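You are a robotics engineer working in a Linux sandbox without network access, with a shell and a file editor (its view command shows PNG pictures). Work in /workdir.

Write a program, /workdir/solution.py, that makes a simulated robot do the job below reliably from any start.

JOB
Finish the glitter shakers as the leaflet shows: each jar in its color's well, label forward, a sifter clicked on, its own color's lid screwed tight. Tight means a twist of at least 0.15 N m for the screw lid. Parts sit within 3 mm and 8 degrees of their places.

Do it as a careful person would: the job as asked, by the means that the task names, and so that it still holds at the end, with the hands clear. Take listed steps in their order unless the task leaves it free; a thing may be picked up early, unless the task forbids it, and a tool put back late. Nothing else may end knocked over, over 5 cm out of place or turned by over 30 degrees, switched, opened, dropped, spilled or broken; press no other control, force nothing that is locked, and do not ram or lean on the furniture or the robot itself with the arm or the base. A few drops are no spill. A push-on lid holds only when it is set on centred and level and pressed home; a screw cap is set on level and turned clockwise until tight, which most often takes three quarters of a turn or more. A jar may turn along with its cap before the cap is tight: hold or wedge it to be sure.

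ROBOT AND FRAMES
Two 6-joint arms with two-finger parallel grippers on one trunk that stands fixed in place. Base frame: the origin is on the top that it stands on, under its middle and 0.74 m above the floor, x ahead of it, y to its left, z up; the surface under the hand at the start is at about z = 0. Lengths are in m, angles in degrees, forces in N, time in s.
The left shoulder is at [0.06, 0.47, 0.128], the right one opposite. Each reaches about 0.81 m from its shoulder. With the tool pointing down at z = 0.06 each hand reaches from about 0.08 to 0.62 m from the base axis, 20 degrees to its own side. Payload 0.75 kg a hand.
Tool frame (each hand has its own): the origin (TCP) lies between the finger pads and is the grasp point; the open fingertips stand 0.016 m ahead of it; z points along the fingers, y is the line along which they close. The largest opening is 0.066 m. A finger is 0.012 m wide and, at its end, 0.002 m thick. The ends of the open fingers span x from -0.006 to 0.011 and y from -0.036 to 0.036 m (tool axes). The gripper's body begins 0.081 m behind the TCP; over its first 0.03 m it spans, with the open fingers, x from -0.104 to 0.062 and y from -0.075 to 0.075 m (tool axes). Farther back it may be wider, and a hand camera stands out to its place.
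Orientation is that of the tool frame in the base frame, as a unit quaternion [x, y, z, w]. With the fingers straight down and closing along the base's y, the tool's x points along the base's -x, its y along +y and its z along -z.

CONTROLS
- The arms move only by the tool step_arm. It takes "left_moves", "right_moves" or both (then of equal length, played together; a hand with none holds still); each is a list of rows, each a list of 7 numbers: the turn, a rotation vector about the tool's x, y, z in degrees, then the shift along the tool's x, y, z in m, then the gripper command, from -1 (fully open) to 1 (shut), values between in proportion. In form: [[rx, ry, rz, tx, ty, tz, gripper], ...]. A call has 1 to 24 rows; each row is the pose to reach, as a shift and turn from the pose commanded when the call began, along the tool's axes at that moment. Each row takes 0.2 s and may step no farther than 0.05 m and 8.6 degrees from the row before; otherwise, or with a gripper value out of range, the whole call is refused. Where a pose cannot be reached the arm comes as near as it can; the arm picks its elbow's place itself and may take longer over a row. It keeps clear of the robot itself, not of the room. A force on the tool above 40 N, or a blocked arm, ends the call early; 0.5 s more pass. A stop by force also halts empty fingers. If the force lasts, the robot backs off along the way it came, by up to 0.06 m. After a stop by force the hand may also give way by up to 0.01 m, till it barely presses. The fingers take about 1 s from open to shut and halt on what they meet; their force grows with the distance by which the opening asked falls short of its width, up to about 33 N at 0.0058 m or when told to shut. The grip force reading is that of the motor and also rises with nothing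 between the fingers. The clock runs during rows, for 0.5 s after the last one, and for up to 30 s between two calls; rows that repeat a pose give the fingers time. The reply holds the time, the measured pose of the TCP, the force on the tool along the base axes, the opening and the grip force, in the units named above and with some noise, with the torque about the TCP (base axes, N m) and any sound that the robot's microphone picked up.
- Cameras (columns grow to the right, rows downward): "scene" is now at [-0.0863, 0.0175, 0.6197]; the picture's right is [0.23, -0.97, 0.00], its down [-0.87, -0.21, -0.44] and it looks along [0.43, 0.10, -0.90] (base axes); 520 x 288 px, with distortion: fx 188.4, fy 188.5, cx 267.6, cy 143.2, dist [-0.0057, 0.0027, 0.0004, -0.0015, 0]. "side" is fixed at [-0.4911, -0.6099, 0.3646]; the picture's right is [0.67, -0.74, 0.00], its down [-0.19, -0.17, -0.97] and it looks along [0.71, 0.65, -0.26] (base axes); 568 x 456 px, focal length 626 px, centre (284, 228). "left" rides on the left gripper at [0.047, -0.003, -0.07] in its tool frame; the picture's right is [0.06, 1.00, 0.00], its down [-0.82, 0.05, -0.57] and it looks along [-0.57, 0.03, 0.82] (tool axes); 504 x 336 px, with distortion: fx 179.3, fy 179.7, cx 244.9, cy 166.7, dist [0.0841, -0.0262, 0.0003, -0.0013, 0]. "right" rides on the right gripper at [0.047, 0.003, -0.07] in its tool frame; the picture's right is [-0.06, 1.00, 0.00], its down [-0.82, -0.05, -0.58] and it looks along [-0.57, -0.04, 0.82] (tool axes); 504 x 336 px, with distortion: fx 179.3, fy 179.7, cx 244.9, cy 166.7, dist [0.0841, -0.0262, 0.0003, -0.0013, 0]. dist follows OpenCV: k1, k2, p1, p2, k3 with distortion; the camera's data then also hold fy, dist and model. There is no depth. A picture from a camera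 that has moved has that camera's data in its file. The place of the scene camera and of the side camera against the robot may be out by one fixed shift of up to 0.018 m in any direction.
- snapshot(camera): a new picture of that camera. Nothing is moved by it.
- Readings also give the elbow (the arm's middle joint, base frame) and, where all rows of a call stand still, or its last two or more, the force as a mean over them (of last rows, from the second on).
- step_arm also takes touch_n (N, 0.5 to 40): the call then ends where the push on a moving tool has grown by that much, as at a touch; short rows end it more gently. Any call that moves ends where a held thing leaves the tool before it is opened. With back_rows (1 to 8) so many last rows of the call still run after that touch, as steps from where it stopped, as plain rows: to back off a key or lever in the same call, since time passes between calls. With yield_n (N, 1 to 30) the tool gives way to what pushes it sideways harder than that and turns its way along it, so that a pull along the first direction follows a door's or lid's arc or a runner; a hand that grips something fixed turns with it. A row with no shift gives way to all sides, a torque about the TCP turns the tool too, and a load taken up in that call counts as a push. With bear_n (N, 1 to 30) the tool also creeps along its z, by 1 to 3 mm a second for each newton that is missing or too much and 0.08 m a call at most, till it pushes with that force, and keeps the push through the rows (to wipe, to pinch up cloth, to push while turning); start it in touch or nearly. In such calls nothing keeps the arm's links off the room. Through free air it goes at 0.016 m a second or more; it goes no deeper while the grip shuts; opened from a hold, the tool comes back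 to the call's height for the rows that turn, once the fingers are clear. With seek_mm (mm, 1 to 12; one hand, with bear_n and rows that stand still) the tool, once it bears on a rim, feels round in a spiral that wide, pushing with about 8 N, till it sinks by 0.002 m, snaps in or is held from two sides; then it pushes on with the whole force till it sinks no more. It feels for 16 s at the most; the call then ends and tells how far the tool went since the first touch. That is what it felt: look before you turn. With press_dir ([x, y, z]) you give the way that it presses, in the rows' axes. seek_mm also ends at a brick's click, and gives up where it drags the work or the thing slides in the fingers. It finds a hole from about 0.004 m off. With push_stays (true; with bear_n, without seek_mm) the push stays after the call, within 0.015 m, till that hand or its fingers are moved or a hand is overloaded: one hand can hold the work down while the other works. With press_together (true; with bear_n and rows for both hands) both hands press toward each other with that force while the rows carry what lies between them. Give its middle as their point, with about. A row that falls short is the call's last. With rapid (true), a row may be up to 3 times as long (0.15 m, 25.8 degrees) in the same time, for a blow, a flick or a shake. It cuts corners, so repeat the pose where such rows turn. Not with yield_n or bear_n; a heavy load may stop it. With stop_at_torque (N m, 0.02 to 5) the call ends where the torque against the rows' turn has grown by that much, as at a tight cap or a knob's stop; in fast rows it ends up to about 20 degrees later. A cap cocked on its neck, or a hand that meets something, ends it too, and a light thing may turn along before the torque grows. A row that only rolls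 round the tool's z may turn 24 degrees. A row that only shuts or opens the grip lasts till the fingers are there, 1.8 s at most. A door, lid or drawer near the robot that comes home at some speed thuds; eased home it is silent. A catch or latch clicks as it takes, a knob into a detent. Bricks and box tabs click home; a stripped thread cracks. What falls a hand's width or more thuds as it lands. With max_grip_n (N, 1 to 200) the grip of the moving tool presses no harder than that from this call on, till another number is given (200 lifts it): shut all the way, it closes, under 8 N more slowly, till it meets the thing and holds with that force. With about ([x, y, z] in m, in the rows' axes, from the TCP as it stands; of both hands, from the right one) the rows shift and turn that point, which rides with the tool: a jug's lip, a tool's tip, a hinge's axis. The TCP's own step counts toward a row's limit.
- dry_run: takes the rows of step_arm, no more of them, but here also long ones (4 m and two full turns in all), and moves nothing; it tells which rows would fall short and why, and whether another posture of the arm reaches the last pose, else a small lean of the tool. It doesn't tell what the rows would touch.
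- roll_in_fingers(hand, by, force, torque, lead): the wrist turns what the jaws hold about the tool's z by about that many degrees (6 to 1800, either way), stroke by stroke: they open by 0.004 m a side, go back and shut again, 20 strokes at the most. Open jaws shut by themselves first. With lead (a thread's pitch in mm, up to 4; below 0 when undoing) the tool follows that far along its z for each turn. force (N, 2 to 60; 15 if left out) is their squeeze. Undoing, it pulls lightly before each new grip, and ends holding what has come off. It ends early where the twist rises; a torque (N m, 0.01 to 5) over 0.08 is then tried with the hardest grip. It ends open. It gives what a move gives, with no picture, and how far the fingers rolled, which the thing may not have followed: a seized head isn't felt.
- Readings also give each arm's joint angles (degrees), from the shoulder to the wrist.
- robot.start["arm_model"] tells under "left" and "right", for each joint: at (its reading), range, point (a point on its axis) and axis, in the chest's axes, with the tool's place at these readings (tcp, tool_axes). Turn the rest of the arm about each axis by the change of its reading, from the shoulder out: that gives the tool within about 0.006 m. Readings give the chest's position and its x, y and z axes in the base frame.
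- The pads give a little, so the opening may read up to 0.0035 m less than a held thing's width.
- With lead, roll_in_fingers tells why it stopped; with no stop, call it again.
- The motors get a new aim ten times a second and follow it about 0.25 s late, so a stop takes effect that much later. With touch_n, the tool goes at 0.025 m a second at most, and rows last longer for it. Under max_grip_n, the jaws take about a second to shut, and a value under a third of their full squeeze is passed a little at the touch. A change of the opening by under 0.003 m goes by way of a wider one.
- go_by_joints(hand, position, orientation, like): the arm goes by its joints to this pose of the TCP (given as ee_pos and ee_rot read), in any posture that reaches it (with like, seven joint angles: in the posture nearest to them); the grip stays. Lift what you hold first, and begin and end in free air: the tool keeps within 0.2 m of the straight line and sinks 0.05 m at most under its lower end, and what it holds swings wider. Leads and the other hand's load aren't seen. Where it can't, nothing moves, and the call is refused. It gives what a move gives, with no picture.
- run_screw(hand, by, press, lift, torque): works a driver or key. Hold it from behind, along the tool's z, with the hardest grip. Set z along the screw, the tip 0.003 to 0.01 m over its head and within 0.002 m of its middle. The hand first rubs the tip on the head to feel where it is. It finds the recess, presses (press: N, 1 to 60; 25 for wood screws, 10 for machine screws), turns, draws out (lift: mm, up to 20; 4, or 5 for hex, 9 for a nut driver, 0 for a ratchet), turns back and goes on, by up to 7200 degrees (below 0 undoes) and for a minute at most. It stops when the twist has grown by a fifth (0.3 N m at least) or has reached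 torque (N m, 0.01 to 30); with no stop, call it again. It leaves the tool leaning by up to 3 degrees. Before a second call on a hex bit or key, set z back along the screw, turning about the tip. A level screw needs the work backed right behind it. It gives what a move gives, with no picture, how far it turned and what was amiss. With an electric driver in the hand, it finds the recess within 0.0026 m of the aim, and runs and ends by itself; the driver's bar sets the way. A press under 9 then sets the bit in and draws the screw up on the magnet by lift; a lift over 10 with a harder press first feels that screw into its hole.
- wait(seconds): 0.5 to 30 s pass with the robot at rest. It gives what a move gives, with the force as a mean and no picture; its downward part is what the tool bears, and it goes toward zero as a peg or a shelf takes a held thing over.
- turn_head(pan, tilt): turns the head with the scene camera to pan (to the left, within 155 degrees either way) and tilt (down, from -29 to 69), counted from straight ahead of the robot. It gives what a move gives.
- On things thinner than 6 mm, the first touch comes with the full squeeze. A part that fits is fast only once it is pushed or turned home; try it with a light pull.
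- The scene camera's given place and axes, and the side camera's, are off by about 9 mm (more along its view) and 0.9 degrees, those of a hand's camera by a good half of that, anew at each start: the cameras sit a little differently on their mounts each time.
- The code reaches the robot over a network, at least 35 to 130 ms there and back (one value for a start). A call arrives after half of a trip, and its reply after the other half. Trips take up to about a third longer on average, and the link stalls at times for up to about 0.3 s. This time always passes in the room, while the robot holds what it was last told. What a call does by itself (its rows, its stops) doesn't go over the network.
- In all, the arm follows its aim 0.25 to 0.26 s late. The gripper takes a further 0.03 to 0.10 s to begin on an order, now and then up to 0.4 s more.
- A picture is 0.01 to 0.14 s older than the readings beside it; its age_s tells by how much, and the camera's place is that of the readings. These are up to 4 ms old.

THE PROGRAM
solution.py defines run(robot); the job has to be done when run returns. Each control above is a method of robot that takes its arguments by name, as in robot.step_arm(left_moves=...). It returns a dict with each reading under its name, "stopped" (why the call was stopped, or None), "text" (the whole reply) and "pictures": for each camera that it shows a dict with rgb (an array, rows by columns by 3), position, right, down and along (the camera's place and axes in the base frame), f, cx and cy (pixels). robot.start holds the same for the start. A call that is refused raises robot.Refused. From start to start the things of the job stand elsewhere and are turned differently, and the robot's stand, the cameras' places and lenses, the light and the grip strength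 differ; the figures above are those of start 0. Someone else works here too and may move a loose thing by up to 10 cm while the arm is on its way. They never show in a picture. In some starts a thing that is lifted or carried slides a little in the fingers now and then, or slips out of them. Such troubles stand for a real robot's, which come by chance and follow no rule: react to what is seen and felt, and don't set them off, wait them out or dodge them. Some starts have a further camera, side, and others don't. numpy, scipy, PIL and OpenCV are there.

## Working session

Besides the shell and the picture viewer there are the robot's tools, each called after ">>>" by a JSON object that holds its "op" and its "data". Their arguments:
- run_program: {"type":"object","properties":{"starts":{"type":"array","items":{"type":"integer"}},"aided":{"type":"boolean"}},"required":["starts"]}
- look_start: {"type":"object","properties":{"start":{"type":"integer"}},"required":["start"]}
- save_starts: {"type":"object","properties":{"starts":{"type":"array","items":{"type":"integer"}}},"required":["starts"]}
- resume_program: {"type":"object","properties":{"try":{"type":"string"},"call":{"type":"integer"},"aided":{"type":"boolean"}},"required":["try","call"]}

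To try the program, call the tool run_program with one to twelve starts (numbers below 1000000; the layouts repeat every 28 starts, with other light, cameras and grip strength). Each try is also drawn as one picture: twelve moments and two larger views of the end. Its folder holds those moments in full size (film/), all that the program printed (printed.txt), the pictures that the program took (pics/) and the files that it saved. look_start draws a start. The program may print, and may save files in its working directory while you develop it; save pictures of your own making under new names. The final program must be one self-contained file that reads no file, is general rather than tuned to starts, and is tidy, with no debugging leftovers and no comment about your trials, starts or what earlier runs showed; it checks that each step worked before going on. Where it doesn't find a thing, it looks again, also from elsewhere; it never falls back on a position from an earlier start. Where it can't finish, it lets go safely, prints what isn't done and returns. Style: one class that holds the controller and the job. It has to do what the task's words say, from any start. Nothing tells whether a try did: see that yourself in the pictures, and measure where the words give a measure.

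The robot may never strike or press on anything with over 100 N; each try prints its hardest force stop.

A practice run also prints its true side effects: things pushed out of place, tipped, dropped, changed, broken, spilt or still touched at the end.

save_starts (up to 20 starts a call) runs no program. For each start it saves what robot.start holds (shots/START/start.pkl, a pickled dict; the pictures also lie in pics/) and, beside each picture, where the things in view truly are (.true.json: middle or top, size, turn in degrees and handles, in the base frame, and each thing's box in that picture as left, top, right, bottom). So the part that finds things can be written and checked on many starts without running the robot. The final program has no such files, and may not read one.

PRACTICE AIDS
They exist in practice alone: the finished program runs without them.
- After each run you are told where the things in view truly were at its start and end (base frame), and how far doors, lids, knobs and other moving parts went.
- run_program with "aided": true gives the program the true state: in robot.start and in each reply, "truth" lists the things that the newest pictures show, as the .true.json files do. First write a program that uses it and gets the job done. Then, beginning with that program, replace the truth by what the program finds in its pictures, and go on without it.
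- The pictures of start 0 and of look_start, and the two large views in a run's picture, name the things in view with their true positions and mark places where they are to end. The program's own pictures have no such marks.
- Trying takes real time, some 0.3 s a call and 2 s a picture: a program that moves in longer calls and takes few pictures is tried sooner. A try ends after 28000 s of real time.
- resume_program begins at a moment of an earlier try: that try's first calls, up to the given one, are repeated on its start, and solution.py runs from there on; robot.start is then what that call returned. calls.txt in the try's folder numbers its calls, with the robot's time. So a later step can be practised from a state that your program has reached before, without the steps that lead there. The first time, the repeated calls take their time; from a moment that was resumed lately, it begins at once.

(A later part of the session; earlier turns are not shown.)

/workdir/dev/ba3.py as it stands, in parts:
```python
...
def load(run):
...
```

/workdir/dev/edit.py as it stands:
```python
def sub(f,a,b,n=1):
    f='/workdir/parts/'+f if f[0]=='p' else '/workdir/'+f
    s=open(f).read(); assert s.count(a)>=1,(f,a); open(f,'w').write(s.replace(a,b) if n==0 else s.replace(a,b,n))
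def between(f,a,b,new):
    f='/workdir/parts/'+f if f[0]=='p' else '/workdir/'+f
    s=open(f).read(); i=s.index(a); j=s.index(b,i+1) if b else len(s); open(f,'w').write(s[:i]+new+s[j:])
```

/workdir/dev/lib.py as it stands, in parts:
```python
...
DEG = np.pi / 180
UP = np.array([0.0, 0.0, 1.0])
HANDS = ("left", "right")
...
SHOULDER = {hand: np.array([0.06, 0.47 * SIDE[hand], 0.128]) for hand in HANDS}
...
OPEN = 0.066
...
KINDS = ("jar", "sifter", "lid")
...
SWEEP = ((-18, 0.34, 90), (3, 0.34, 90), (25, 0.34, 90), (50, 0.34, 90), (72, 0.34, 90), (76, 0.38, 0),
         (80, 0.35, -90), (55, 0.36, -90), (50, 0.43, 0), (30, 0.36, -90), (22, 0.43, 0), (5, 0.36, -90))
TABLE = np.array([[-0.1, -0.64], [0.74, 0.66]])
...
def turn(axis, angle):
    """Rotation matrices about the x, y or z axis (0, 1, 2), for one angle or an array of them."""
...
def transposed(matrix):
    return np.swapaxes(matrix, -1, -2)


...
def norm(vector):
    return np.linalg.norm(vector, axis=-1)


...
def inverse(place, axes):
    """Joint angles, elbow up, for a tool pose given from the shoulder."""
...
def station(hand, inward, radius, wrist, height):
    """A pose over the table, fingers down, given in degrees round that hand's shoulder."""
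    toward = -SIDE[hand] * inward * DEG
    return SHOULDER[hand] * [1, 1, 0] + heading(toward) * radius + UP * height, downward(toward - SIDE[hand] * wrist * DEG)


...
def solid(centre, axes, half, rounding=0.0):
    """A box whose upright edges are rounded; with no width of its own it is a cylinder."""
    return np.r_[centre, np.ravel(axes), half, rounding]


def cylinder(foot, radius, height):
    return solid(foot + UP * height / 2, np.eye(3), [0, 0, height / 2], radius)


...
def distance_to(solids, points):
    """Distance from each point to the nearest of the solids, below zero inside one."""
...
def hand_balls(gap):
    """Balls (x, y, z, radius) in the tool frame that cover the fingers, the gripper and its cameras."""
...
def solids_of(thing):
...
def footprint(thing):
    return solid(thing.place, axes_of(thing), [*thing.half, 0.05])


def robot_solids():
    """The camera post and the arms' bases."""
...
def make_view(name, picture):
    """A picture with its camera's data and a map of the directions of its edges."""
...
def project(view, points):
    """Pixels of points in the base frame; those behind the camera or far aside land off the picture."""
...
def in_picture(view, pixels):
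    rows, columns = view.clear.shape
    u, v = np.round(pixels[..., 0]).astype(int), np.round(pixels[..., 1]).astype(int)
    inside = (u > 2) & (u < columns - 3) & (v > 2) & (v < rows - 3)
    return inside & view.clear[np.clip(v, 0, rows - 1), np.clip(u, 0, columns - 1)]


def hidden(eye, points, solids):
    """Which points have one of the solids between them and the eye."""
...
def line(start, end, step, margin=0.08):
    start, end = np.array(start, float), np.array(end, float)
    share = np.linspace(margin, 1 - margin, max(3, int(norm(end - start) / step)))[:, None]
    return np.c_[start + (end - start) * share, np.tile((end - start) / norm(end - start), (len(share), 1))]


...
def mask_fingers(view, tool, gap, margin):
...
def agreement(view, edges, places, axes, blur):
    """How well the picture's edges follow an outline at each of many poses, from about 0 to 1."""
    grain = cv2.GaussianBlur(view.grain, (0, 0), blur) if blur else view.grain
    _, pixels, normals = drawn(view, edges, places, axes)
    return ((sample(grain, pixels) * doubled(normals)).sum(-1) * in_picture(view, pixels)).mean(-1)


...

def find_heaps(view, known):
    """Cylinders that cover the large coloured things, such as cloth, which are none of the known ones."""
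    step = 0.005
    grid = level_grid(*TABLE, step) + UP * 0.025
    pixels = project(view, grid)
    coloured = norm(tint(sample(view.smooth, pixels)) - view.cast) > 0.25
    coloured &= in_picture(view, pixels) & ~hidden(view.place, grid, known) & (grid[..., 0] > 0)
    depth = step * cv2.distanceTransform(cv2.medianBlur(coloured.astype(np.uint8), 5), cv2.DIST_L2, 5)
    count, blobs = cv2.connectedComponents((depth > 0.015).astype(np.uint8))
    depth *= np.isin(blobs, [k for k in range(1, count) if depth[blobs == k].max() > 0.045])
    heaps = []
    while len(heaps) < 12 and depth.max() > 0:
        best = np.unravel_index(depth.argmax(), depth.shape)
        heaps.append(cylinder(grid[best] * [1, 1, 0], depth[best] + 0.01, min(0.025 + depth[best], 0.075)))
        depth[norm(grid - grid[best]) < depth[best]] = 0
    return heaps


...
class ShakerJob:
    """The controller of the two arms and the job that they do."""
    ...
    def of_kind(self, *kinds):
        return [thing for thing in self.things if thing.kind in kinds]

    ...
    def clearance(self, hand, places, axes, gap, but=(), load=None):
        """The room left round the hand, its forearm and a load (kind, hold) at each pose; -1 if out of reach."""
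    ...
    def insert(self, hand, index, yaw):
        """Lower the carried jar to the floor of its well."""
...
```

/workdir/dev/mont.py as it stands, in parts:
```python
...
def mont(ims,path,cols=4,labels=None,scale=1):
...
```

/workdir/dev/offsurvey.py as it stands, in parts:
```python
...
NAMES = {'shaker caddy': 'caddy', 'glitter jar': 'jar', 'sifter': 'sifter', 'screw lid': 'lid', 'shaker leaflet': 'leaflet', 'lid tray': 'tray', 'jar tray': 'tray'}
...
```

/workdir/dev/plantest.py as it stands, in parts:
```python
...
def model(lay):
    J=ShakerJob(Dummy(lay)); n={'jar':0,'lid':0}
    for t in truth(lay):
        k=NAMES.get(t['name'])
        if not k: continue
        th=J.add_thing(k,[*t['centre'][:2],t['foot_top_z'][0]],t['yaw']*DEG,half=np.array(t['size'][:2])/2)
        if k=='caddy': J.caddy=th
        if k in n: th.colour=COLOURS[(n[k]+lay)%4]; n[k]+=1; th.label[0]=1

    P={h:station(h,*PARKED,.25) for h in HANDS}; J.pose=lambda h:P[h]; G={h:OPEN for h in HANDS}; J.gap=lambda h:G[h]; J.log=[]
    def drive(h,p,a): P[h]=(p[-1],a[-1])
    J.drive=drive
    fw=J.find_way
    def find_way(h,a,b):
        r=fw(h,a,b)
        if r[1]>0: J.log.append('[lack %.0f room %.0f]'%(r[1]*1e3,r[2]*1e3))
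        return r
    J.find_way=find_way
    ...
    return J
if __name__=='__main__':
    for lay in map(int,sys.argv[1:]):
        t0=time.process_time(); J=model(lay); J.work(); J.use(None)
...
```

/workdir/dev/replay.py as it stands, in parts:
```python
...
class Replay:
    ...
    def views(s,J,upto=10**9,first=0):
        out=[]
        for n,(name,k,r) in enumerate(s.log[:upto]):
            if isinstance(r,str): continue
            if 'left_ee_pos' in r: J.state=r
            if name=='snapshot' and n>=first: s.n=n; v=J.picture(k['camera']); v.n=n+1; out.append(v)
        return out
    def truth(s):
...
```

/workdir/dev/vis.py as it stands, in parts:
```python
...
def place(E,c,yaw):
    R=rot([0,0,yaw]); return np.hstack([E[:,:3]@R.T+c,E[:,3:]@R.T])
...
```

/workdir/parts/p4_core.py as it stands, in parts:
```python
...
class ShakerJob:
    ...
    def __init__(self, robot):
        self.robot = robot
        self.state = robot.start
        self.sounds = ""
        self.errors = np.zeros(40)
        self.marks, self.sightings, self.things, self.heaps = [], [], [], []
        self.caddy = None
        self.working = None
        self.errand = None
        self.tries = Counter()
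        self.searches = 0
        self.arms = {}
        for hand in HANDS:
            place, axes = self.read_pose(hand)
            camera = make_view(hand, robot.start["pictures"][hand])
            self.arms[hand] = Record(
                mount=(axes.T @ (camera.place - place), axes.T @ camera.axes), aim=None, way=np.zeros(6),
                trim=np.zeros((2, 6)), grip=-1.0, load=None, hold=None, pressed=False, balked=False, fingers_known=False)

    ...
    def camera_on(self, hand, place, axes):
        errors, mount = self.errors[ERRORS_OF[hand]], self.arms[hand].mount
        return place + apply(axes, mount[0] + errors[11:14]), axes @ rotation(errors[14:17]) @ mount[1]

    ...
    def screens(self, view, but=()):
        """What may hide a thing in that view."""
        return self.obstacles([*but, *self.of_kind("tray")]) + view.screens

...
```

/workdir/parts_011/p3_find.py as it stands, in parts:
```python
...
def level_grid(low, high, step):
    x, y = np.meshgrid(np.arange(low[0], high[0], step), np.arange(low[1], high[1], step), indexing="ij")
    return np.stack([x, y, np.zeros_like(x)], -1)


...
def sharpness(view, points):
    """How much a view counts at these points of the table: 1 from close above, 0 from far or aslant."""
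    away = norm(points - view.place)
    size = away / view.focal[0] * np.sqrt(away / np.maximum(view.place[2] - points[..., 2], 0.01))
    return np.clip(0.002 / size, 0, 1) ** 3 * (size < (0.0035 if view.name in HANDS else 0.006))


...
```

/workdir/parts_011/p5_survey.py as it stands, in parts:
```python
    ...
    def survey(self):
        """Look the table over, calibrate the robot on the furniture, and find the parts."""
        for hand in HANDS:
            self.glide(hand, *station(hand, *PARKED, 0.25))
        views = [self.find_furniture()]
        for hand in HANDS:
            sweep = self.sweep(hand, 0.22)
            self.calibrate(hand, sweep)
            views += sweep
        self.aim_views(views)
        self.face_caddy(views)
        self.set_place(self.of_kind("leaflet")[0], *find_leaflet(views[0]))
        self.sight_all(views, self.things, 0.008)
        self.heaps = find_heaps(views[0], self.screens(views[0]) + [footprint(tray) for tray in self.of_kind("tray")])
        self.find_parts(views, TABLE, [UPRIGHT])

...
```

View /workdir/tmp/a.png

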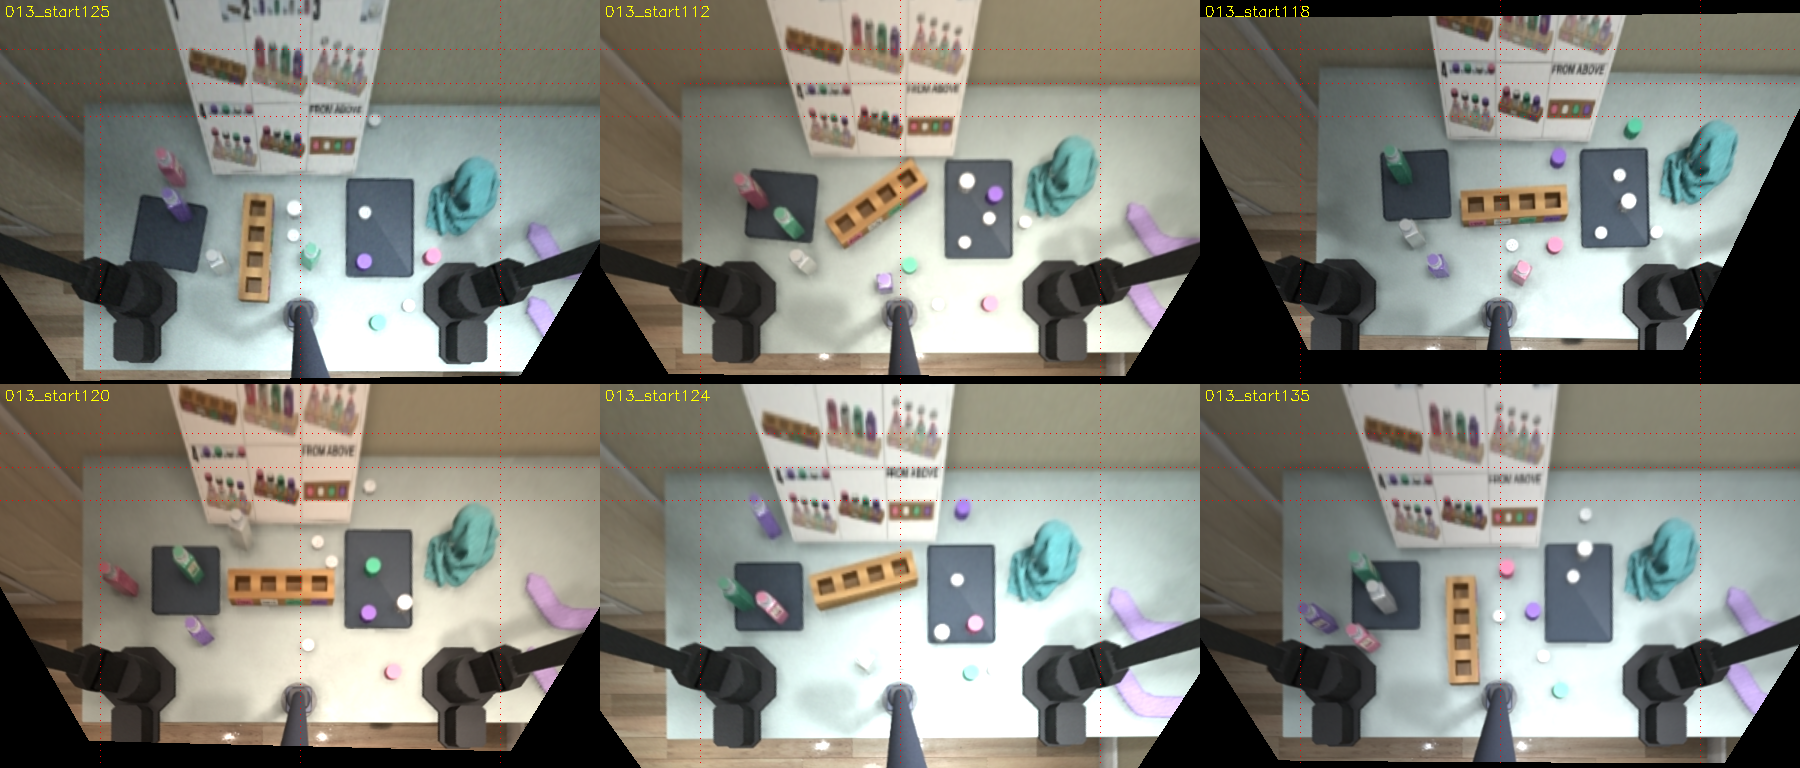

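```bash
cd /workdir && export OMP_NUM_THREADS=1 && python3 - <<'E'
exec(open('dev/edit.py').read())
sub('p3_find.py','def find_heaps(view, known):','''def find_wall(views, screens):
    """The wall at which the table ends, as a solid that stands a little proud of it."""
    edges = line([0, TABLE[0, 1], 0], [0, TABLE[1, 1], 0], 0.01)
    places, yaws = np.outer(np.arange(0.58, 0.82, 0.002), [1, 0, 0]), np.arange(-4, 4.1, 0.5) * DEG
    merit = np.zeros((len(yaws), len(places)))
    for view in views:
        seen = ~hidden(view.place, edges[:, :3] + places.mean(0), screens + view.screens)
        if seen.any():
            merit += seen.mean() * np.array([agreement(view, edges[seen], places, turn(2, yaw), 0) for yaw in yaws])
    best = np.unravel_index(merit.argmax(), merit.shape)
    return solid(places[best[1]] + [0.1, 0, 0.4], turn(2, yaws[best[0]]), [0.108, 1, 0.4])


def find_heaps(view, known):''')
E
python3 dev/build.py; cat > dev/t12.py <<'E'
import sys,time; sys.path.insert(0,'/workdir/dev')
exec(open('/workdir/dev/lib.py').read())
from replay import *
import os
np.set_printoptions(precision=3,suppress=True,linewidth=200)
for run in sorted(glob.glob('/workdir/runs/013_*')):
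    run=run.split('/')[-1]; R=Replay(run); J=ShakerJob(R)
    f=sorted(glob.glob(R.run+'/state*.pkl'))[0]; n=int(f[-8:-4]); vars(J).update(pickle.load(open(f,'rb')))
    V=[]
    J.come_to_rest=lambda h:None
    V=R.views(J,n)
    lf=[t for t in R.truth() if t['name']=='shaker leaflet'][0]
    t0=time.process_time(); out=[]
    for W in (V[:1],V):
        w=find_wall(W,solids_of(J.of_kind('leaflet')[0])); out.append('%.3f %.1f'%(w[0]-.1,np.arctan2(w[6],w[3])/DEG))
    print(run,len(V),out,'leaflet',lf['centre'],J.of_kind('leaflet')[0].place,'%.1fs'%(time.process_time()-t0))
E
python3 dev/t12.py
```

```text
013_start112 25 ['0.690 0.5', '0.694 0.5'] leaflet [0.57, 0.05, 0.133] [0.571 0.053 0.   ] 0.5s
013_start118 25 ['0.738 -1.0', '0.740 -1.0'] leaflet [0.62, -0.05, 0.133] [ 0.619 -0.057 -0.   ] 0.7s
013_start119 25 ['0.642 -0.5', '0.640 -0.5'] leaflet [0.526, 0.091, 0.133] [0.528 0.086 0.   ] 0.5s
013_start120 25 ['0.730 0.0', '0.732 0.0'] leaflet [0.627, 0.061, 0.133] [0.622 0.063 0.   ] 0.6s
013_start122 25 ['0.690 0.5', '0.692 0.5'] leaflet [0.57, 0.05, 0.133] [0.57  0.052 0.   ] 0.5s
013_start123 25 ['0.742 0.5', '0.744 1.0'] leaflet [0.62, 0.05, 0.133] [0.622 0.058 0.   ] 0.5s
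013_start124 25 ['0.686 0.5', '0.688 0.0'] leaflet [0.57, 0.1, 0.133] [0.568 0.103 0.   ] 0.5s
013_start125 25 ['0.636 0.0', '0.640 0.0'] leaflet [0.52, 0.05, 0.133] [0.518 0.047 0.   ] 0.5s
013_start127 25 ['0.730 0.5', '0.732 0.0'] leaflet [0.62, 0.0, 0.133] [ 0.614 -0.001  0.   ] 0.8s
013_start129 25 ['0.732 -0.5', '0.734 -0.5'] leaflet [0.623, -0.059, 0.133] [ 0.617 -0.062  0.   ] 0.8s
013_start133 25 ['0.640 -0.5', '0.642 -0.5'] leaflet [0.52, 0.1, 0.133] [0.522 0.096 0.   ] 0.5s
013_start135 25 ['0.686 0.5', '0.694 0.5'] leaflet [0.549, 0.093, 0.133] [0.55  0.095 0.   ] 0.5s
```

```bash
cd /workdir && export OMP_NUM_THREADS=1 && python3 - <<'E'
exec(open('dev/edit.py').read())
between('p3_find.py','def find_wall(','def find_heaps(','''def find_wall(view, screens):
    """The wall at which the table ends, as a solid that stands a little proud of it."""
    edges = line([0, TABLE[0, 1], 0], [0, TABLE[1, 1], 0], 0.01)
    places, yaws = np.outer(np.arange(0.58, 0.82, 0.002), [1, 0, 0]), np.arange(-3, 3.1, 0.5) * DEG
    edges = edges[~hidden(view.place, edges[:, :3] + places.mean(0), screens)]
    merit = np.array([agreement(view, edges, places, turn(2, yaw), 0) for yaw in yaws])
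    best = np.unravel_index(merit.argmax(), merit.shape)
    return solid(places[best[1]] + [0.1, 0, 0.4], turn(2, yaws[best[0]]), [0.108, 1, 0.4])


''')
sub('p5_survey.py','''        self.heaps = find_heaps(views[0], self.screens(views[0]) + [footprint(tray) for tray in self.of_kind("tray")])
''','''        self.heaps = [find_wall(views[0], self.screens(views[0]))]
        self.heaps += find_heaps(views[0], self.screens(views[0]) + [footprint(tray) for tray in self.of_kind("tray")])
''')
sub('dev/plantest.py',"    P={h:station","    lf=J.of_kind('leaflet')[0]; w=min((.64,.69,.74),key=lambda w:abs(w-lf.place[0]-.125)); J.heaps=[solid([w+.096,0,.4],np.eye(3),[.108,1,.4])]\n    P={h:station")
E
python3 dev/build.py; cat > dev/cover.py <<'E'
import sys,time; sys.path.insert(0,'/workdir/dev')
exec(open('/workdir/dev/plantest.py').read().split("if __name__=='__main__':\n    for lay")[0])
ALL=np.array([[*t['centre'][:2],KINDS.index(NAMES[t['name']]),lay] for lay in range(28) for t in truth(lay) if NAMES.get(t['name']) in KINDS])
J=model(0); base={h:make_view(h,J.robot.start['pictures'][h]) for h in HANDS}
def synth(J,h,pose):
    v=Record(**vars(base[h])); v.place,v.axes=J.camera_on(h,*pose); mask_fingers(v,pose,OPEN,3); v.screens=[]; return v
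def cover(J,stops,height,pts):
    out=np.zeros(pts.shape[:-1])
    for h in HANDS:
        for s in stops:
            pose=station(h,*s,height)
            if J.clearance(h,*pose,OPEN)<=.01: print('skip',h,s); continue
            v=synth(J,h,pose); out+=sharpness(v,pts)*in_picture(v,project(v,pts))*~hidden(v.place,pts,robot_solids())
    return out
def show(stops,height=.22):
    g=level_grid([-.15,-.7],[.76,.7],.004); ims=[]
    for z in (.01,.087):
        c=cover(J,stops,height,g+UP*z); im=cv2.applyColorMap(np.clip(c/4*255,0,255).astype(np.uint8),cv2.COLORMAP_VIRIDIS)[...,::-1].copy(); im[c<.5]=(90,0,0)
        im=cv2.resize(im,None,fx=2,fy=2,interpolation=cv2.INTER_NEAREST)
        for x,y,k,l in ALL:
            if (k==0)==(z>.05): cv2.circle(im,(int((y+.7)/.002),int((x+.15)/.002)),3,[(255,255,255),(255,0,0),(255,128,0)][int(k)],-1)
        ims.append(im[::-1,::-1].copy())
    mont(ims,'/workdir/tmp/a.png',2,['caps','jars'])
if __name__=='__main__':
    print(len(ALL),ALL.min(0),ALL.max(0)); show(SWEEP)
E
python3 dev/cover.py
```

```text
336 [-0.02 -0.52  0.    0.  ] [ 0.65  0.57  2.   27.  ]
```

View /workdir/tmp/a.png

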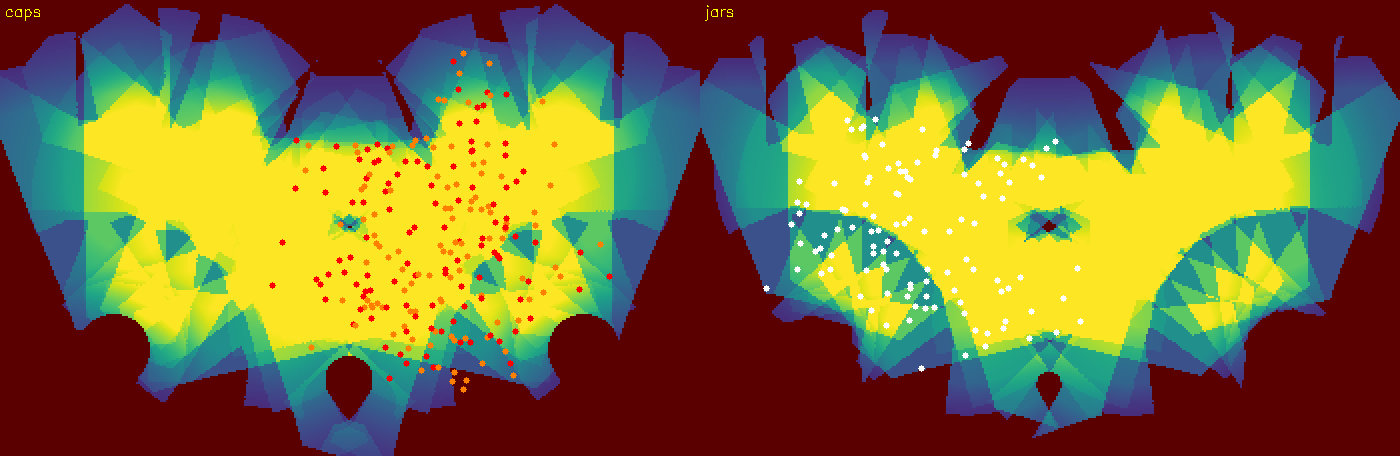

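```bash
cd /workdir && export OMP_NUM_THREADS=1 && python3 - <<'E'
__name__='x'
exec(open('dev/cover.py').read())
S=((-50, 0.3, 130), (-18, 0.34, 90), (0,.33,160), (3, 0.34, 90), (25, 0.34, 90),(40,.33,160), (50, 0.34, 90), (72, 0.34, 90), (78,.25,90),(105,.3,160), (110,.2,0),(76, 0.38, 0),
         (80, 0.35, -90), (55, 0.36, -90), (50, 0.43, 0), (30, 0.36, -90), (27, 0.48, 0), (5, 0.36, -90))
show(S)
E
```

```text
(no output)
```

View /workdir/tmp/a.png

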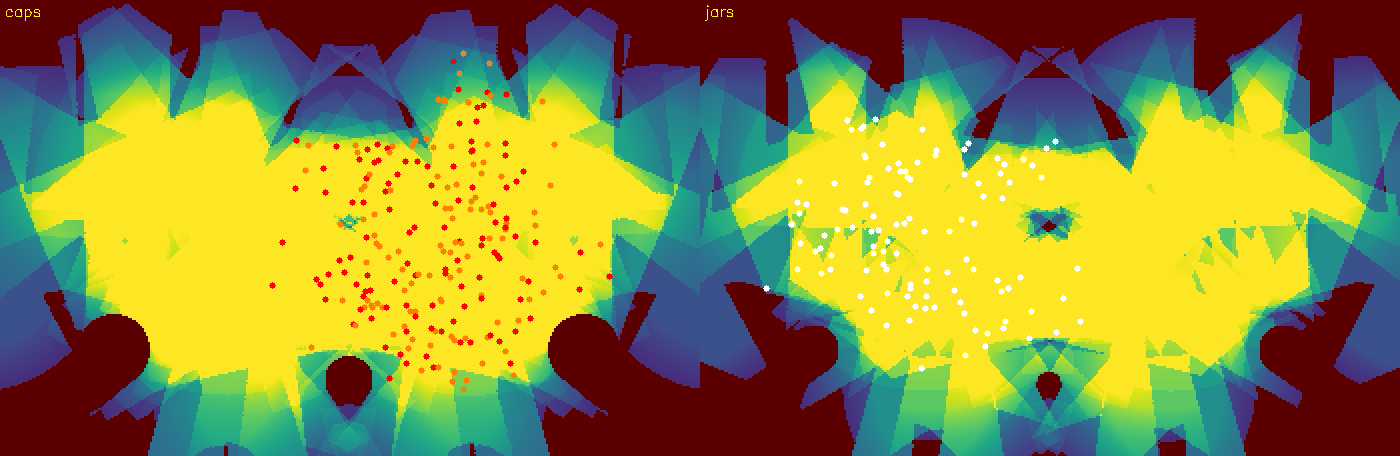

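```bash
cd /workdir && export OMP_NUM_THREADS=1 && python3 - <<'E'
__name__='x'
exec(open('dev/cover.py').read())
g=level_grid([-.05,-.6],[.67,.6],.012).reshape(-1,3)
r=np.min([norm((g-SHOULDER[h])[:,:2]) for h in HANDS],0)
g=g[(r>.125)&(r<.63)&(norm(g)>.08)&~((g[:,0]>.48)&(np.abs(g[:,1])<.15))&(np.abs(g[:,1])<.5+g[:,0]*.6)&~((g[:,0]>.5)&(np.abs(g[:,1])>.5))]
pts=np.vstack([g+UP*.01,g[g[:,0]<.56]+UP*.087])
J.things=[t for t in J.things if t.kind=='none']; J.heaps=[solid([.736,0,.4],np.eye(3),[.108,1,.4])]
c0=cover(J,SWEEP,.22,pts)
C={}
for s in product(range(-60,121,15),(.2,.26,.32,.38,.44,.48),(-160,-90,-45,0,45,90,125,160)):
    if all(J.clearance(h,*station(h,*s,.22),OPEN)>.02 for h in HANDS): C[s]=cover(J,[s],.22,pts)
f=lambda c:np.exp(-c/.8).sum()
S=[]
for k in range(6):
    s=min(C,key=lambda s:f(c0+C[s])); c0=c0+C[s]; S.append(s); print(s,'%.0f'%f(c0),(c0<.9).mean(),(c0<1.8).mean())
show(list(SWEEP)+S[:5])
E
```

```text
(90, 0.2, 125) 452 0.014356319133913862 0.13379618733819723
(-15, 0.26, 125) 317 0.006589785831960461 0.09614026829842316
(105, 0.2, -90) 212 0.00447164038597317 0.05271828665568369
(0, 0.38, 125) 162 0.002118145445987291 0.03989173923276065
(30, 0.48, -45) 126 0.0007060484819957637 0.021887502941868676
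(120, 0.26, -90) 92 0.0004706989879971758 0.017768886796893386
```

View /workdir/tmp/a.png

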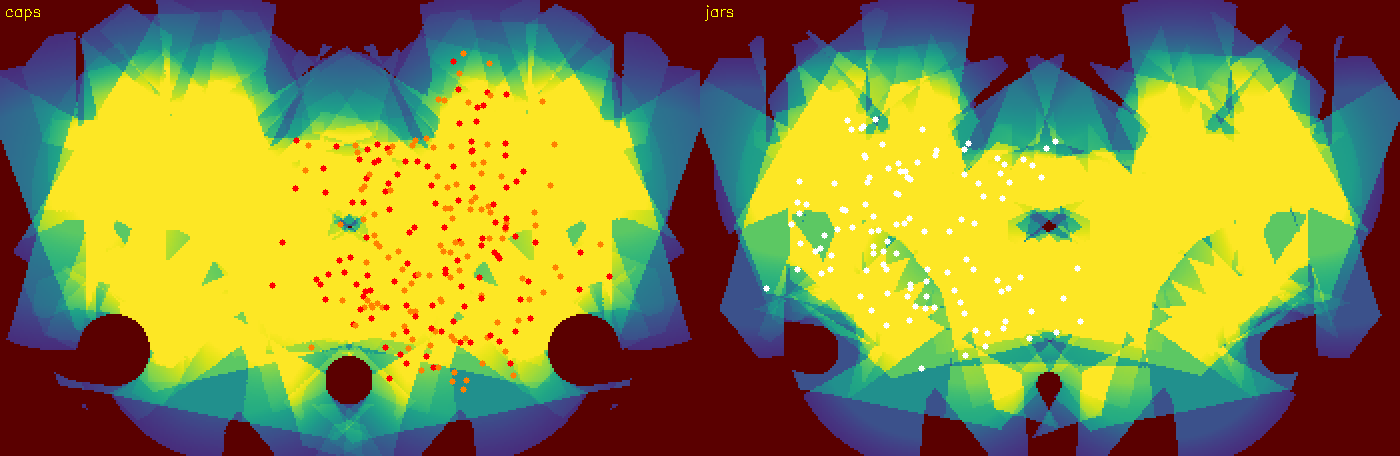

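```bash
cd /workdir && export OMP_NUM_THREADS=1 && python3 - <<'E'
exec(open('dev/edit.py').read())
between('p0_head.py','SWEEP = ','TABLE = ','''SWEEP = ((-18, 0.34, 90), (-15, 0.26, 125), (0, 0.38, 125), (3, 0.34, 90), (25, 0.34, 90), (50, 0.34, 90),
         (72, 0.34, 90), (90, 0.2, 125), (76, 0.38, 0), (105, 0.2, -90), (120, 0.26, -90), (80, 0.35, -90),
         (55, 0.36, -90), (50, 0.43, 0), (30, 0.48, -45), (30, 0.36, -90), (22, 0.43, 0), (5, 0.36, -90))
''')
E
cat dev/exp6.py; grep -n "TAKE sif" -A8 runs/013_start119/out.txt | grep -v "load" | sed -n 1,200p | grep -n "99\.\|98\.\|100\." | head; grep -n TROUBLE runs/013_start119/out.txt runs/013_start120/out.txt
```

```text
def run(robot):
    """Map the robot's own collision model with dry runs."""
    import re, pickle
    J = ShakerJob(robot); out = []
    for hand in HANDS: J.glide(hand, *station(hand, *PARKED, 0.25))
    hand = 'right'
    def probe(place, axes):
        here, frame = J.read_pose(hand)
        P, A = route((here, frame), (place * [1, 1, 0] + UP * 0.2, axes), SHOULDER[hand], 0.3)
        k = np.unique(np.linspace(len(P) // 6, len(P) - 1, 6).astype(int)); P, A = np.vstack([P[k], place]), np.vstack([A[k], axes[None]])
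        rows = np.c_[rotation_vector(frame.T @ A) / DEG, (P - here) @ frame, -np.ones(len(P))]
        try: t = robot.dry_run(right_moves=rows.tolist())['text']
        except robot.Refused as e: t = 'REF ' + str(e)
        out.append((place, axes, len(P), t))
    J.glide(hand, *station(hand, 30, 0.25, 0, 0.25))
    for inward in (20, 70):
        for r in (0.11, 0.13, 0.15, 0.17, 0.19, 0.21):
            for wrist in range(-150, 151, 30):
                for pitch in ((0, 18, -18) if inward == 20 else (0,)):
                    p, a = station(hand, inward, r, wrist, 0.016); probe(p, a @ turn(1, -pitch * DEG))
    for x, y in product((-0.04, 0, 0.04, 0.08, 0.12, 0.16), (-0.16, -0.12, -0.08, -0.04, 0, 0.04)):
        if np.hypot(x, y) > 0.07:
            for wrist in (-135, -90, -45, 0, 45, 90, 135):
                p = np.array([x, y, 0.016]); probe(p, downward(bearing(p - SHOULDER[hand]) + wrist * DEG))
    pickle.dump(out, open('dry.pkl', 'wb')); print(len(out), out[0][3], out[200][3])
17:95:#418 510s TAKE sif right for 0 gap 54 h 2.5 pitch 10 [ 199.69 -359.97   -0.42]
33:118:#500 613s TAKE sif right for 0 gap 54 h 2.5 pitch 24 [  98.77 -333.68   -0.49]
43:128:#531 661s TAKE sif right for 0 gap 54 h 2.5 pitch 18 [  98.99 -333.81   -0.99]
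53:138:#560 699s TAKE sif right for 0 gap 54 h 7.0 pitch 32 [  98.88 -333.9    -0.98]
63:153:#608 751s TAKE sif right for 0 gap 44 h 2.5 pitch 32 [  98.89 -333.86   -0.83]
73:169:#652 798s TAKE sif right for 0 gap 54 h 7.0 pitch 18 [  98.74 -333.97   -1.02]
83:180:#691 846s TAKE sif right for 0 gap 54 h 2.5 pitch 34 [  98.74 -333.85   -0.96]
96:199:#745 907s TAKE sif right for 0 gap 54 h 2.5 pitch 34 [  98.76 -333.96   -0.88]
106:216:#793 957s TAKE sif right for 0 gap 54 h 2.5 pitch 12 [  98.61 -334.06   -1.05]
runs/013_start119/out.txt:124:#513 634s TROUBLE the fingers met something on their way down to the sifter
runs/013_start119/out.txt:134:#542 678s TROUBLE the fingers met something on their way down to the sifter
runs/013_start119/out.txt:149:#588 722s TROUBLE the fingers met something on their way down to the sifter
runs/013_start119/out.txt:164:#634 774s TROUBLE the fingers met something on their way down to the sifter
runs/013_start119/out.txt:176:#673 825s TROUBLE the fingers met something on their way down to the sifter
runs/013_start119/out.txt:195:#728 884s TROUBLE the fingers met something on their way down to the sifter
runs/013_start119/out.txt:212:#775 934s TROUBLE the fingers met something on their way down to the sifter
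runs/013_start120/out.txt:124:#620 790s TROUBLE the fingers met something on their way down to the sifter
```

```bash
cd /workdir && export OMP_NUM_THREADS=1 && cat > dev/t13.py <<'E'
import sys,time; sys.path.insert(0,'/workdir/dev')
exec(open('/workdir/dev/lib.py').read())
from replay import *
np.set_printoptions(precision=1,suppress=True,linewidth=200)
def desc(h,p,a):
    q=p-SHOULDER[h]*[1,1,0]; j=inverse(p-SHOULDER[h],a)/DEG
    return 'r %.0f z %.0f j %s'%(norm(q[:2])*1e3,q[2]*1e3,j)
R=Replay('013_start119'); J=ShakerJob(R)
for n,(name,k,r) in enumerate(R.log):
    if 500<n<830 and name=='go_by_joints':
        p=np.array(k['position']); a=Rotation.from_quat(k['orientation']).as_matrix()
        if p[2]<.05 and norm((p-SHOULDER['right'])[:2])<.17 and (isinstance(r,str) or p[2]<.024):
            nx=R.log[n+1]
            print(n,desc('right',p,a),'REF' if isinstance(r,str) else '', [l for l in nx[2]['text'].split('\n') if 'reach' in l or 'short' in l][:1] if isinstance(r,str) and not isinstance(nx[2],str) else '', 'got z %.0f'%(nx[2]['right_ee_pos'][2]*1e3) if isinstance(r,str) else '')
R=Replay('013_start120')
for n,(name,k,r) in enumerate(R.log):
    if 600<n<622 and name=='go_by_joints':
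        p=np.array(k['position']); a=Rotation.from_quat(k['orientation']).as_matrix()
        print(n,desc('right',p,a),r if isinstance(r,str) else (np.array(r['right_ee_pos'])*1e3,r['right_wrist_force']))
D=pickle.load(open('/workdir/runs/012_start98/dry.pkl','rb'))
print(D[0][3]); print(D[200][3]); print(D[100][3])
E
python3 dev/t13.py; sed -n 116,126p runs/013_start120/out.txt
```

```text
511 r 154 z 24 j [ 54.9  -9.8 148.3  15.9  60.4  24.5] REF ["right hand out of reach, approached as far as the arm can: row 1 (row 1: the arm would meet the robot's body; short by 0.014 m and 0.0 degrees)"] got z 39
540 r 149 z 29 j [  63.2  -15.   150.1   10.9   58.9 -157.5] REF ["right hand out of reach, approached as far as the arm can: row 1 (row 1: the arm would meet the robot's body; short by 0.014 m and 0.0 degrees)"] got z 44
566 r 152 z 44 j [ 44.5 -10.6 147.2  22.   68.2  27.5] REF ["right hand out of reach, approached as far as the arm can: row 1 (row 1: the arm would meet the robot's body; short by 0.007 m and 0.0 degrees)"] got z 50
570 r 152 z 44 j [ 44.5 -10.6 147.2  22.   68.2  27.5] REF ["right hand out of reach, approached as far as the arm can: row 1 (row 1: the arm would meet the robot's body; short by 0.007 m and 1.0 degrees)"] got z 48
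574 r 151 z 41 j [ 44.6  -9.8 147.5  22.2  67.8  27.4] REF ["right hand out of reach, approached as far as the arm can: row 1 (row 1: the arm would meet the robot's body; short by 0.011 m and 2.0 degrees)"] got z 47
578 r 150 z 40 j [ 44.7  -9.7 147.7  22.4  67.6  27.2] REF ["right hand out of reach, approached as far as the arm can: row 1 (row 1: the arm would meet the robot's body; short by 0.011 m and 2.0 degrees)"] got z 47
582 r 148 z 41 j [ 44.8  -9.7 147.7  22.5  68.5  27.4] REF ["right hand out of reach, approached as far as the arm can: row 1 (row 1: the arm would meet the robot's body; short by 0.013 m and 3.0 degrees)"] got z 47
586 r 150 z 24 j [ 44.9  -6.6 148.8  23.1  63.6  25.5] REF ["right hand out of reach, approached as far as the arm can: row 1 (row 1: the arm would meet the robot's body; short by 0.025 m and 2.0 degrees)"] got z 46
612 r 146 z 34 j [103.9  -7.7 146.9 -18.7  67.2 -24.8] REF ["right hand out of reach, approached as far as the arm can: row 1 (row 1: the arm would meet the robot's body; short by 0.007 m and 1.0 degrees)"] got z 40
616 r 147 z 34 j [103.8  -7.7 146.9 -19.2  67.2 -24.4] REF ["right hand out of reach, approached as far as the arm can: row 1 (row 1: the arm would meet the robot's body; short by 0.008 m and 1.0 degrees)"] got z 40
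620 r 147 z 34 j [103.7  -7.7 146.9 -19.2  67.2 -24.1] REF ["right hand out of reach, approached as far as the arm can: row 1 (row 1: the arm would meet the robot's body; short by 0.008 m and 1.0 degrees)"] got z 39
624 r 149 z 38 j [103.4  -9.3 146.9 -19.2  67.2 -24. ] REF ["right hand out of reach, approached as far as the arm can: row 1 (row 1: the arm would meet the robot's body; short by 0.007 m and 2.0 degrees)"] got z 38
628 r 148 z 36 j [103.3  -8.5 146.9 -19.2  67.2 -24. ] REF ["right hand out of reach, approached as far as the arm can: row 1 (row 1: the arm would meet the robot's body; short by 0.007 m and 1.0 degrees)"] got z 38
632 r 146 z 19 j [103.3  -4.6 147.9 -19.8  63.2 -22.4] REF ["right hand out of reach, approached as far as the arm can: row 1 (row 1: the arm would meet the robot's body; short by 0.02 m and 1.0 degrees)"] got z 38
635 r 149 z 37 j [104.2  -8.5 146.  -17.7  67.9 -24.9] REF [] got z 37
663 r 145 z 49 j [  63.4  -19.3  148.6    9.8   64.9 -156.8] REF [] got z 50
671 r 146 z 31 j [  63.7  -15.5  150.    10.5   60.3 -157.8] REF ["right hand out of reach, approached as far as the arm can: row 1 (row 1: the arm would meet the robot's body; short by 0.008 m and 1.0 degrees)"] got z 40
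703 r 146 z 41 j [104.4  -9.3 146.4 -18.6  69.1 -24.6] REF ["right hand out of reach, approached as far as the arm can: row 1 (row 1: the arm would meet the robot's body; short by 0.024 m and 0.0 degrees)"] got z 65
707 r 146 z 41 j [104.4  -9.3 146.4 -18.6  69.1 -24.6] REF ["right hand out of reach, approached as far as the arm can: row 1 (row 1: the arm would meet the robot's body; short by 0.024 m and 1.0 degrees)"] got z 65
711 r 146 z 41 j [104.4  -9.3 146.4 -18.6  69.1 -24.6] REF ["right hand out of reach, approached as far as the arm can: row 1 (row 1: the arm would meet the robot's body; short by 0.024 m and 1.0 degrees)"] got z 65
717 r 146 z 41 j [104.4  -9.3 146.4 -18.6  69.1 -24.6] REF ["right hand out of reach, approached as far as the arm can: row 1 (row 1: the arm would meet the robot's body; short by 0.021 m and 1.0 degrees)"] got z 62
722 r 146 z 41 j [104.4  -9.3 146.4 -18.6  69.1 -24.6] REF ["right hand out of reach, approached as far as the arm can: row 1 (row 1: the arm would meet the robot's body; short by 0.02 m and 2.0 degrees)"] got z 61
726 r 146 z 26 j [104.4  -6.2 147.5 -19.1  65.1 -23. ] REF ["right hand out of reach, approached as far as the arm can: row 1 (row 1: the arm would meet the robot's body; short by 0.036 m and 2.0 degrees)"] got z 61
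751 r 148 z 44 j [  44.9   -9.5  147.3   22.8   69.7 -153.6] REF ["right hand out of reach, approached as far as the arm can: row 1 (row 1: the arm would meet the robot's body; short by 0.02 m and 1.0 degrees)"] got z 62
755 r 148 z 44 j [  44.9   -9.5  147.3   22.8   69.7 -153.6] REF ["right hand out of reach, approached as far as the arm can: row 1 (row 1: the arm would meet the robot's body; short by 0.018 m and 1.0 degrees)"] got z 62
759 r 148 z 44 j [  44.9   -9.5  147.3   22.8   69.7 -153.6] REF ["right hand out of reach, approached as far as the arm can: row 1 (row 1: the arm would meet the robot's body; short by 0.019 m and 1.0 degrees)"] got z 62
764 r 148 z 44 j [  44.9   -9.5  147.3   22.8   69.7 -153.6] REF ["right hand out of reach, approached as far as the arm can: row 1 (row 1: the arm would meet the robot's body; short by 0.017 m and 1.0 degrees)"] got z 61
768 r 148 z 44 j [  44.9   -9.5  147.3   22.8   69.7 -153.6] REF ["right hand out of reach, approached as far as the arm can: row 1 (row 1: the arm would meet the robot's body; short by 0.018 m and 1.0 degrees)"] got z 61
773 r 148 z 28 j [  44.9   -6.3  148.4   23.4   65.7 -155.3] REF ["right hand out of reach, approached as far as the arm can: row 1 (row 1: the arm would meet the robot's body; short by 0.029 m and 1.0 degrees)"] got z 59
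805 r 153 z 15 j [ 69.1 -14.7 152.2   5.7  51.9  15.6]   
806 r 154 z 15 j [ 69.5 -14.5 152.2   5.7  51.6  15.6]   
808 r 160 z 17 j [ 69.1 -14.4 151.4   5.9  51.5  15.2]   
810 r 160 z 17 j [ 69.  -14.3 151.3   5.9  51.5  15.2]   
812 r 157 z 17 j [ 69.1 -14.8 151.8   5.7  51.7  15.5]   
605 r 638 z 66 j [ 23.1  57.4  29.1   3.8  77.9 156.4] (array([ 638.6, -208.6,   53.2]), [1.9, 0.2, 0.5])
608 r 629 z 51 j [ 23.4  57.4  31.4   3.4  78.5 156.4] (array([ 630.3, -212.8,   37.6]), [-3.9, -1.3, 0.0])
611 r 633 z 73 j [ 23.4  55.9  30.6   3.6  78.5 155.9] (array([ 632.4, -211.3,   43.7]), [-0.2, 0.1, -1.3])
618 r 631 z 39 j [ 23.4  57.4  33.8   3.7  75.4 155.4] (array([ 632.4, -210.9,   26.8]), [2.6, 1.4, 0.2])
619 r 632 z 31 j [ 23.4  57.4  35.4   3.7  73.6 155.3] (array([ 632.9, -210.6,   22.7]), [-2.3, -0.2, 0.8])
621 r 633 z 38 j [ 23.3  57.2  34.6   3.7  74.2 155.5] (array([ 633. , -210.6,   22.9]), [-4.2, -1.1, -0.1])
right hand would fall short: row 7 (row 7: the arm would meet the robot's body; short by 0.083 m and 0.0 degrees; no clear posture reaches the last pose from here)
right hand would fall short: row 7 (row 7: the arm would meet the robot's body; short by 0.092 m and 0.0 degrees; no clear posture reaches the last pose from here)
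every row is in reach
#591 750s   lower [-6.] off [-0.34 -0.2  -5.34] Fz 1.1 
#592 751s   lower [-9.] off [-0.13 -0.24 -7.94] Fz 1.5 
#593 752s   lower [-12.] off [-0.82 -0.21 -9.18] Fz 7.9 snap
#594 752s   lower [-15.] off [-1.4  -0.33 -9.28] Fz 12.9 
#597 756s TAKE sif right for 1 gap 54 h 2.5 pitch 12 [ 633.82 -207.46   -0.49]
#605 774s   locate sif True 0.94 [ 0.08 -0.08  0.18] z -0.3
#620 790s   lower [12.25  1.  ] off [0.81 0.07 4.76] Fz 0.8 
Trying again, as the fingers met something on their way down to the sifter.
#620 790s TROUBLE the fingers met something on their way down to the sifter
#640 824s   locate cad True 0.84 [-0.2  -0.01 -0.08] z 0.0
#640 824s   locate tra True 0.92 [ 1.42 -0.09 -0.04] z -0.0
```

```bash
cd /workdir && export OMP_NUM_THREADS=1 && cat > dev/t14.py <<'E'
import sys,time,re; sys.path.insert(0,'/workdir/dev')
exec(open('/workdir/dev/lib.py').read())
from replay import *
np.set_printoptions(precision=1,suppress=True,linewidth=200)
D=pickle.load(open('/workdir/runs/012_start98/dry.pkl','rb'))
def short(d):
    t=d[3]
    if 'every row' in t: return 0
    m=re.findall(r"row (\d+): ([^;]*); short by ([\d.]+)",t)
    if not m: return -1
    return float(m[-1][2])*1e3 if 'body' in m[-1][1] and len(m)==1 else -2
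S=np.array([short(d) for d in D])
if __name__=='__main__':
    A=S[:198].reshape(6,11,3); print('wrist',list(range(-150,151,30)))
    for k,p in enumerate((0,18,-18)): print('pitch',p); print(A[:,:,k].astype(int))
    print(S[198:264].reshape(6,11).astype(int))
    for i in range(264,len(D),7):
        if S[i:i+7].any(): print(D[i][0]*1e3,S[i:i+7].astype(int))
E
python3 dev/t14.py
```

```text
wrist [-150, -120, -90, -60, -30, 0, 30, 60, 90, 120, 150]
pitch 0
[[83 84 86 85 88 86 85 88 87 86 86]
 [82 84 83 83 84 31 86 85 84 83 62]
 [45 72 82 70 26  0 52 83 76 66 24]
 [ 0 39 39 28  0  0  0 40 34 34  0]
 [ 0  0  0  0  0  0  0  0  0  0  0]
 [ 0  0  0  0  0  0  0  0  0  0  0]]
pitch 18
[[ 85  87  88 102  95  88  88  89  88  88  89]
 [ 82  87  85  85  73  59  88  88  85  86  56]
 [  0  74  85  71  45  32  63  79  76  65   0]
 [  0  17  43  45  17  17  37  52  29   0   0]
 [  0   0   0   0   0  14   0   4   0   0   0]
 [  0   0   0   0   0   0   0   0   0   0   0]]
pitch -18
[[ 83  84  91  85  87  85  86  86  87 102  96]
 [ 76  84  83  83  82   0  86  85  84  83  67]
 [ 56  72  82  77   0   0   0  82  76  68  46]
 [ 35  50  35   0   0   0   0  20  36  50  29]
 [ 12   0   0   0   0   0   0   0   0   4   8]
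 [ 12   0   0   0   0   0   0   0   0   0   7]]
[[89 89 92 91 86 91 90 89 90 88 -2]
 [73 89 91 87 86 26 83 89 90 83 -2]
 [38 52 66 65 43  0 32 56 66 63 -2]
 [ 0  0  6 23  0  0  0  0  0 26 -2]
 [ 0  0  0  0  0  0  0  0  0  0 -2]
 [ 0  0  0  0  0  0  0  0  0  0 -2]]
[ -40. -160.   16.] [ 0  0  0  0  0  0 -2]
[ -40. -120.   16.] [ 0  0 17 19  0  0 -2]
[-40. -80.  16.] [161  21 101  34  67  24  -2]
[   0. -160.   16.] [ 0  0  0  0  0  0 -2]
[   0. -120.   16.] [  0   0   0 119   0   0  -2]
[  0. -80.  16.] [ 48 139  20 158  32 142  -2]
[  40. -160.   16.] [ 0  0  0  0  0  0 -2]
[  40. -120.   16.] [ 0  0  0  0  0  0 -2]
[ 40. -80.  16.] [  0  42  45   0 174  43  -2]
[  80. -160.   16.] [ 0  0  0  0  0  0 -2]
[  80. -120.   16.] [ 0  0  0  0  0  0 -2]
[ 80. -80.  16.] [ 0  0  0  0 50  0 -2]
[ 80. -40.  16.] [ 0  0 45 45 38 85 -2]
[80.  0. 16.] [ 46   6  47  57  42 136  -2]
[80. 40. 16.] [45  0  0 43 49 71 -2]
[ 120. -160.   16.] [ 0  0  0  0  0  0 -2]
[ 120. -120.   16.] [ 0  0  0  0  0  0 -2]
[120. -80.  16.] [ 0  0  0  0  0  0 -2]
[120. -40.  16.] [ 0  0  0  0  0  0 -2]
[120.   0.  16.] [ 0  0  0  0  0 10 -2]
[120.  40.  16.] [ 0  0  0  0  0  0 -2]
[160. -80.  16.] [ 0  0  0  0  0  0 -2]
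[160. -40.  16.] [ 0  0  0  0  0  0 -2]
[160.   0.  16.] [ 0  0  0  0  0  0 -2]
[160.  40.  16.] [ 0  0  0  0  0  0 -2]
```

```bash
cd /workdir && export OMP_NUM_THREADS=1 && cat > dev/t15.py <<'E'
__name__='x'
exec(open('/workdir/dev/t14.py').read())
from scipy.optimize import least_squares
F=SHOULDER['right']*[1,1,0]
B=[];Fr=[]
for d,s in zip(D[:264],S[:264]):
    if s>0: B.append((d[0]+UP*s/1e3-F,d[1],OPEN))
    elif s==0: Fr.append((d[0]-F,d[1],OPEN))
nb=len(B)
import os
for run in glob.glob('/workdir/runs/01[013]_start*'):
  R=Replay(run.split('/')[-1]); st=R.L['start']
  for n,(name,k,r) in enumerate(R.log):
    if not isinstance(r,str) and 'left_ee_pos' in r: st=r
    if name=='go_by_joints':
        h=k['hand']; p=np.array(k['position'])-SHOULDER[h]*[1,1,0]; a=Rotation.from_quat(k['orientation']).as_matrix()
        if norm(p[:2])<.2 and p[2]<.12:
            if isinstance(r,str):
                m=re.findall(r"body; short by ([\d.]+) m and 0",R.log[n+1][2]['text'])
                if m: B.append((p+UP*float(m[0]),a,st[h+'_finger_gap']))
            else: Fr.append((p,a,st[h+'_finger_gap']))
print(nb,len(B),len(Fr))
def pts(L):
    b=np.array([hand_balls(g) for p,a,g in L]); return np.array([p for p,a,g in L])[:,None]+b[...,:3]@transposed(np.array([a for p,a,g in L])),b[...,3]
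PB,PF=pts(B),pts(Fr)
def dist(x,P,shape):
    if shape=='cyl': s=[cylinder(-UP*.1,x[0],x[1]+.1)]
    if shape=='box': s=[solid([x[3],0,0],np.eye(3),[x[0],x[4],x[1]])]
    if shape=='two': s=[cylinder(-UP*.1,x[0],x[1]+.1),cylinder(-UP*.1,x[3],x[4]+.1)]
    return (distance_to(s,P[0])-P[1]).min(1)-x[2]
for shape,x0 in (('cyl',[.1,.08,.01]),('box',[.09,.08,.01,0,.09]),('two',[.11,.08,.01,.07,.17])):
    f=lambda x:np.r_[dist(x,PB,shape),np.minimum(dist(x,PF,shape),0)]*1e3
    r=least_squares(f,x0,loss='soft_l1'); e=f(r.x); print(shape,r.x*1e3,'rms %.1f'%e[:len(B)].std(),np.percentile(e[:len(B)],[0,10,50,90,100]),e[nb:len(B)],'free worst',np.sort(e[len(B):])[:5])
E
python3 dev/t15.py
```

```text
152 157 289
cyl [113.6  89.7  -4.5] rms 4.3 [-12.5  -3.8   0.6   6.5  16.9] [ 6.7  5.6  2.4 -3.5 -1.8] free worst [-6.9 -6.2 -6.1 -5.7 -5.7]
box [ 1693.     85.8    -0.4 -1592.1    87.5] rms 6.1 [-13.7  -4.7   0.8   7.3  25.2] [-6.7  4.9  5.5 -3.5 20.1] free worst [-10.2  -8.6  -8.1  -7.6  -7.5]
two [113.9  89.5  -4.7  47.3 148.5] rms 4.0 [-12.1  -3.8   0.4   5.9  11.4] [ 6.6  5.4  2.3 -3.6 -1.9] free worst [-7.  -6.3 -6.2 -5.8 -5.8]
```

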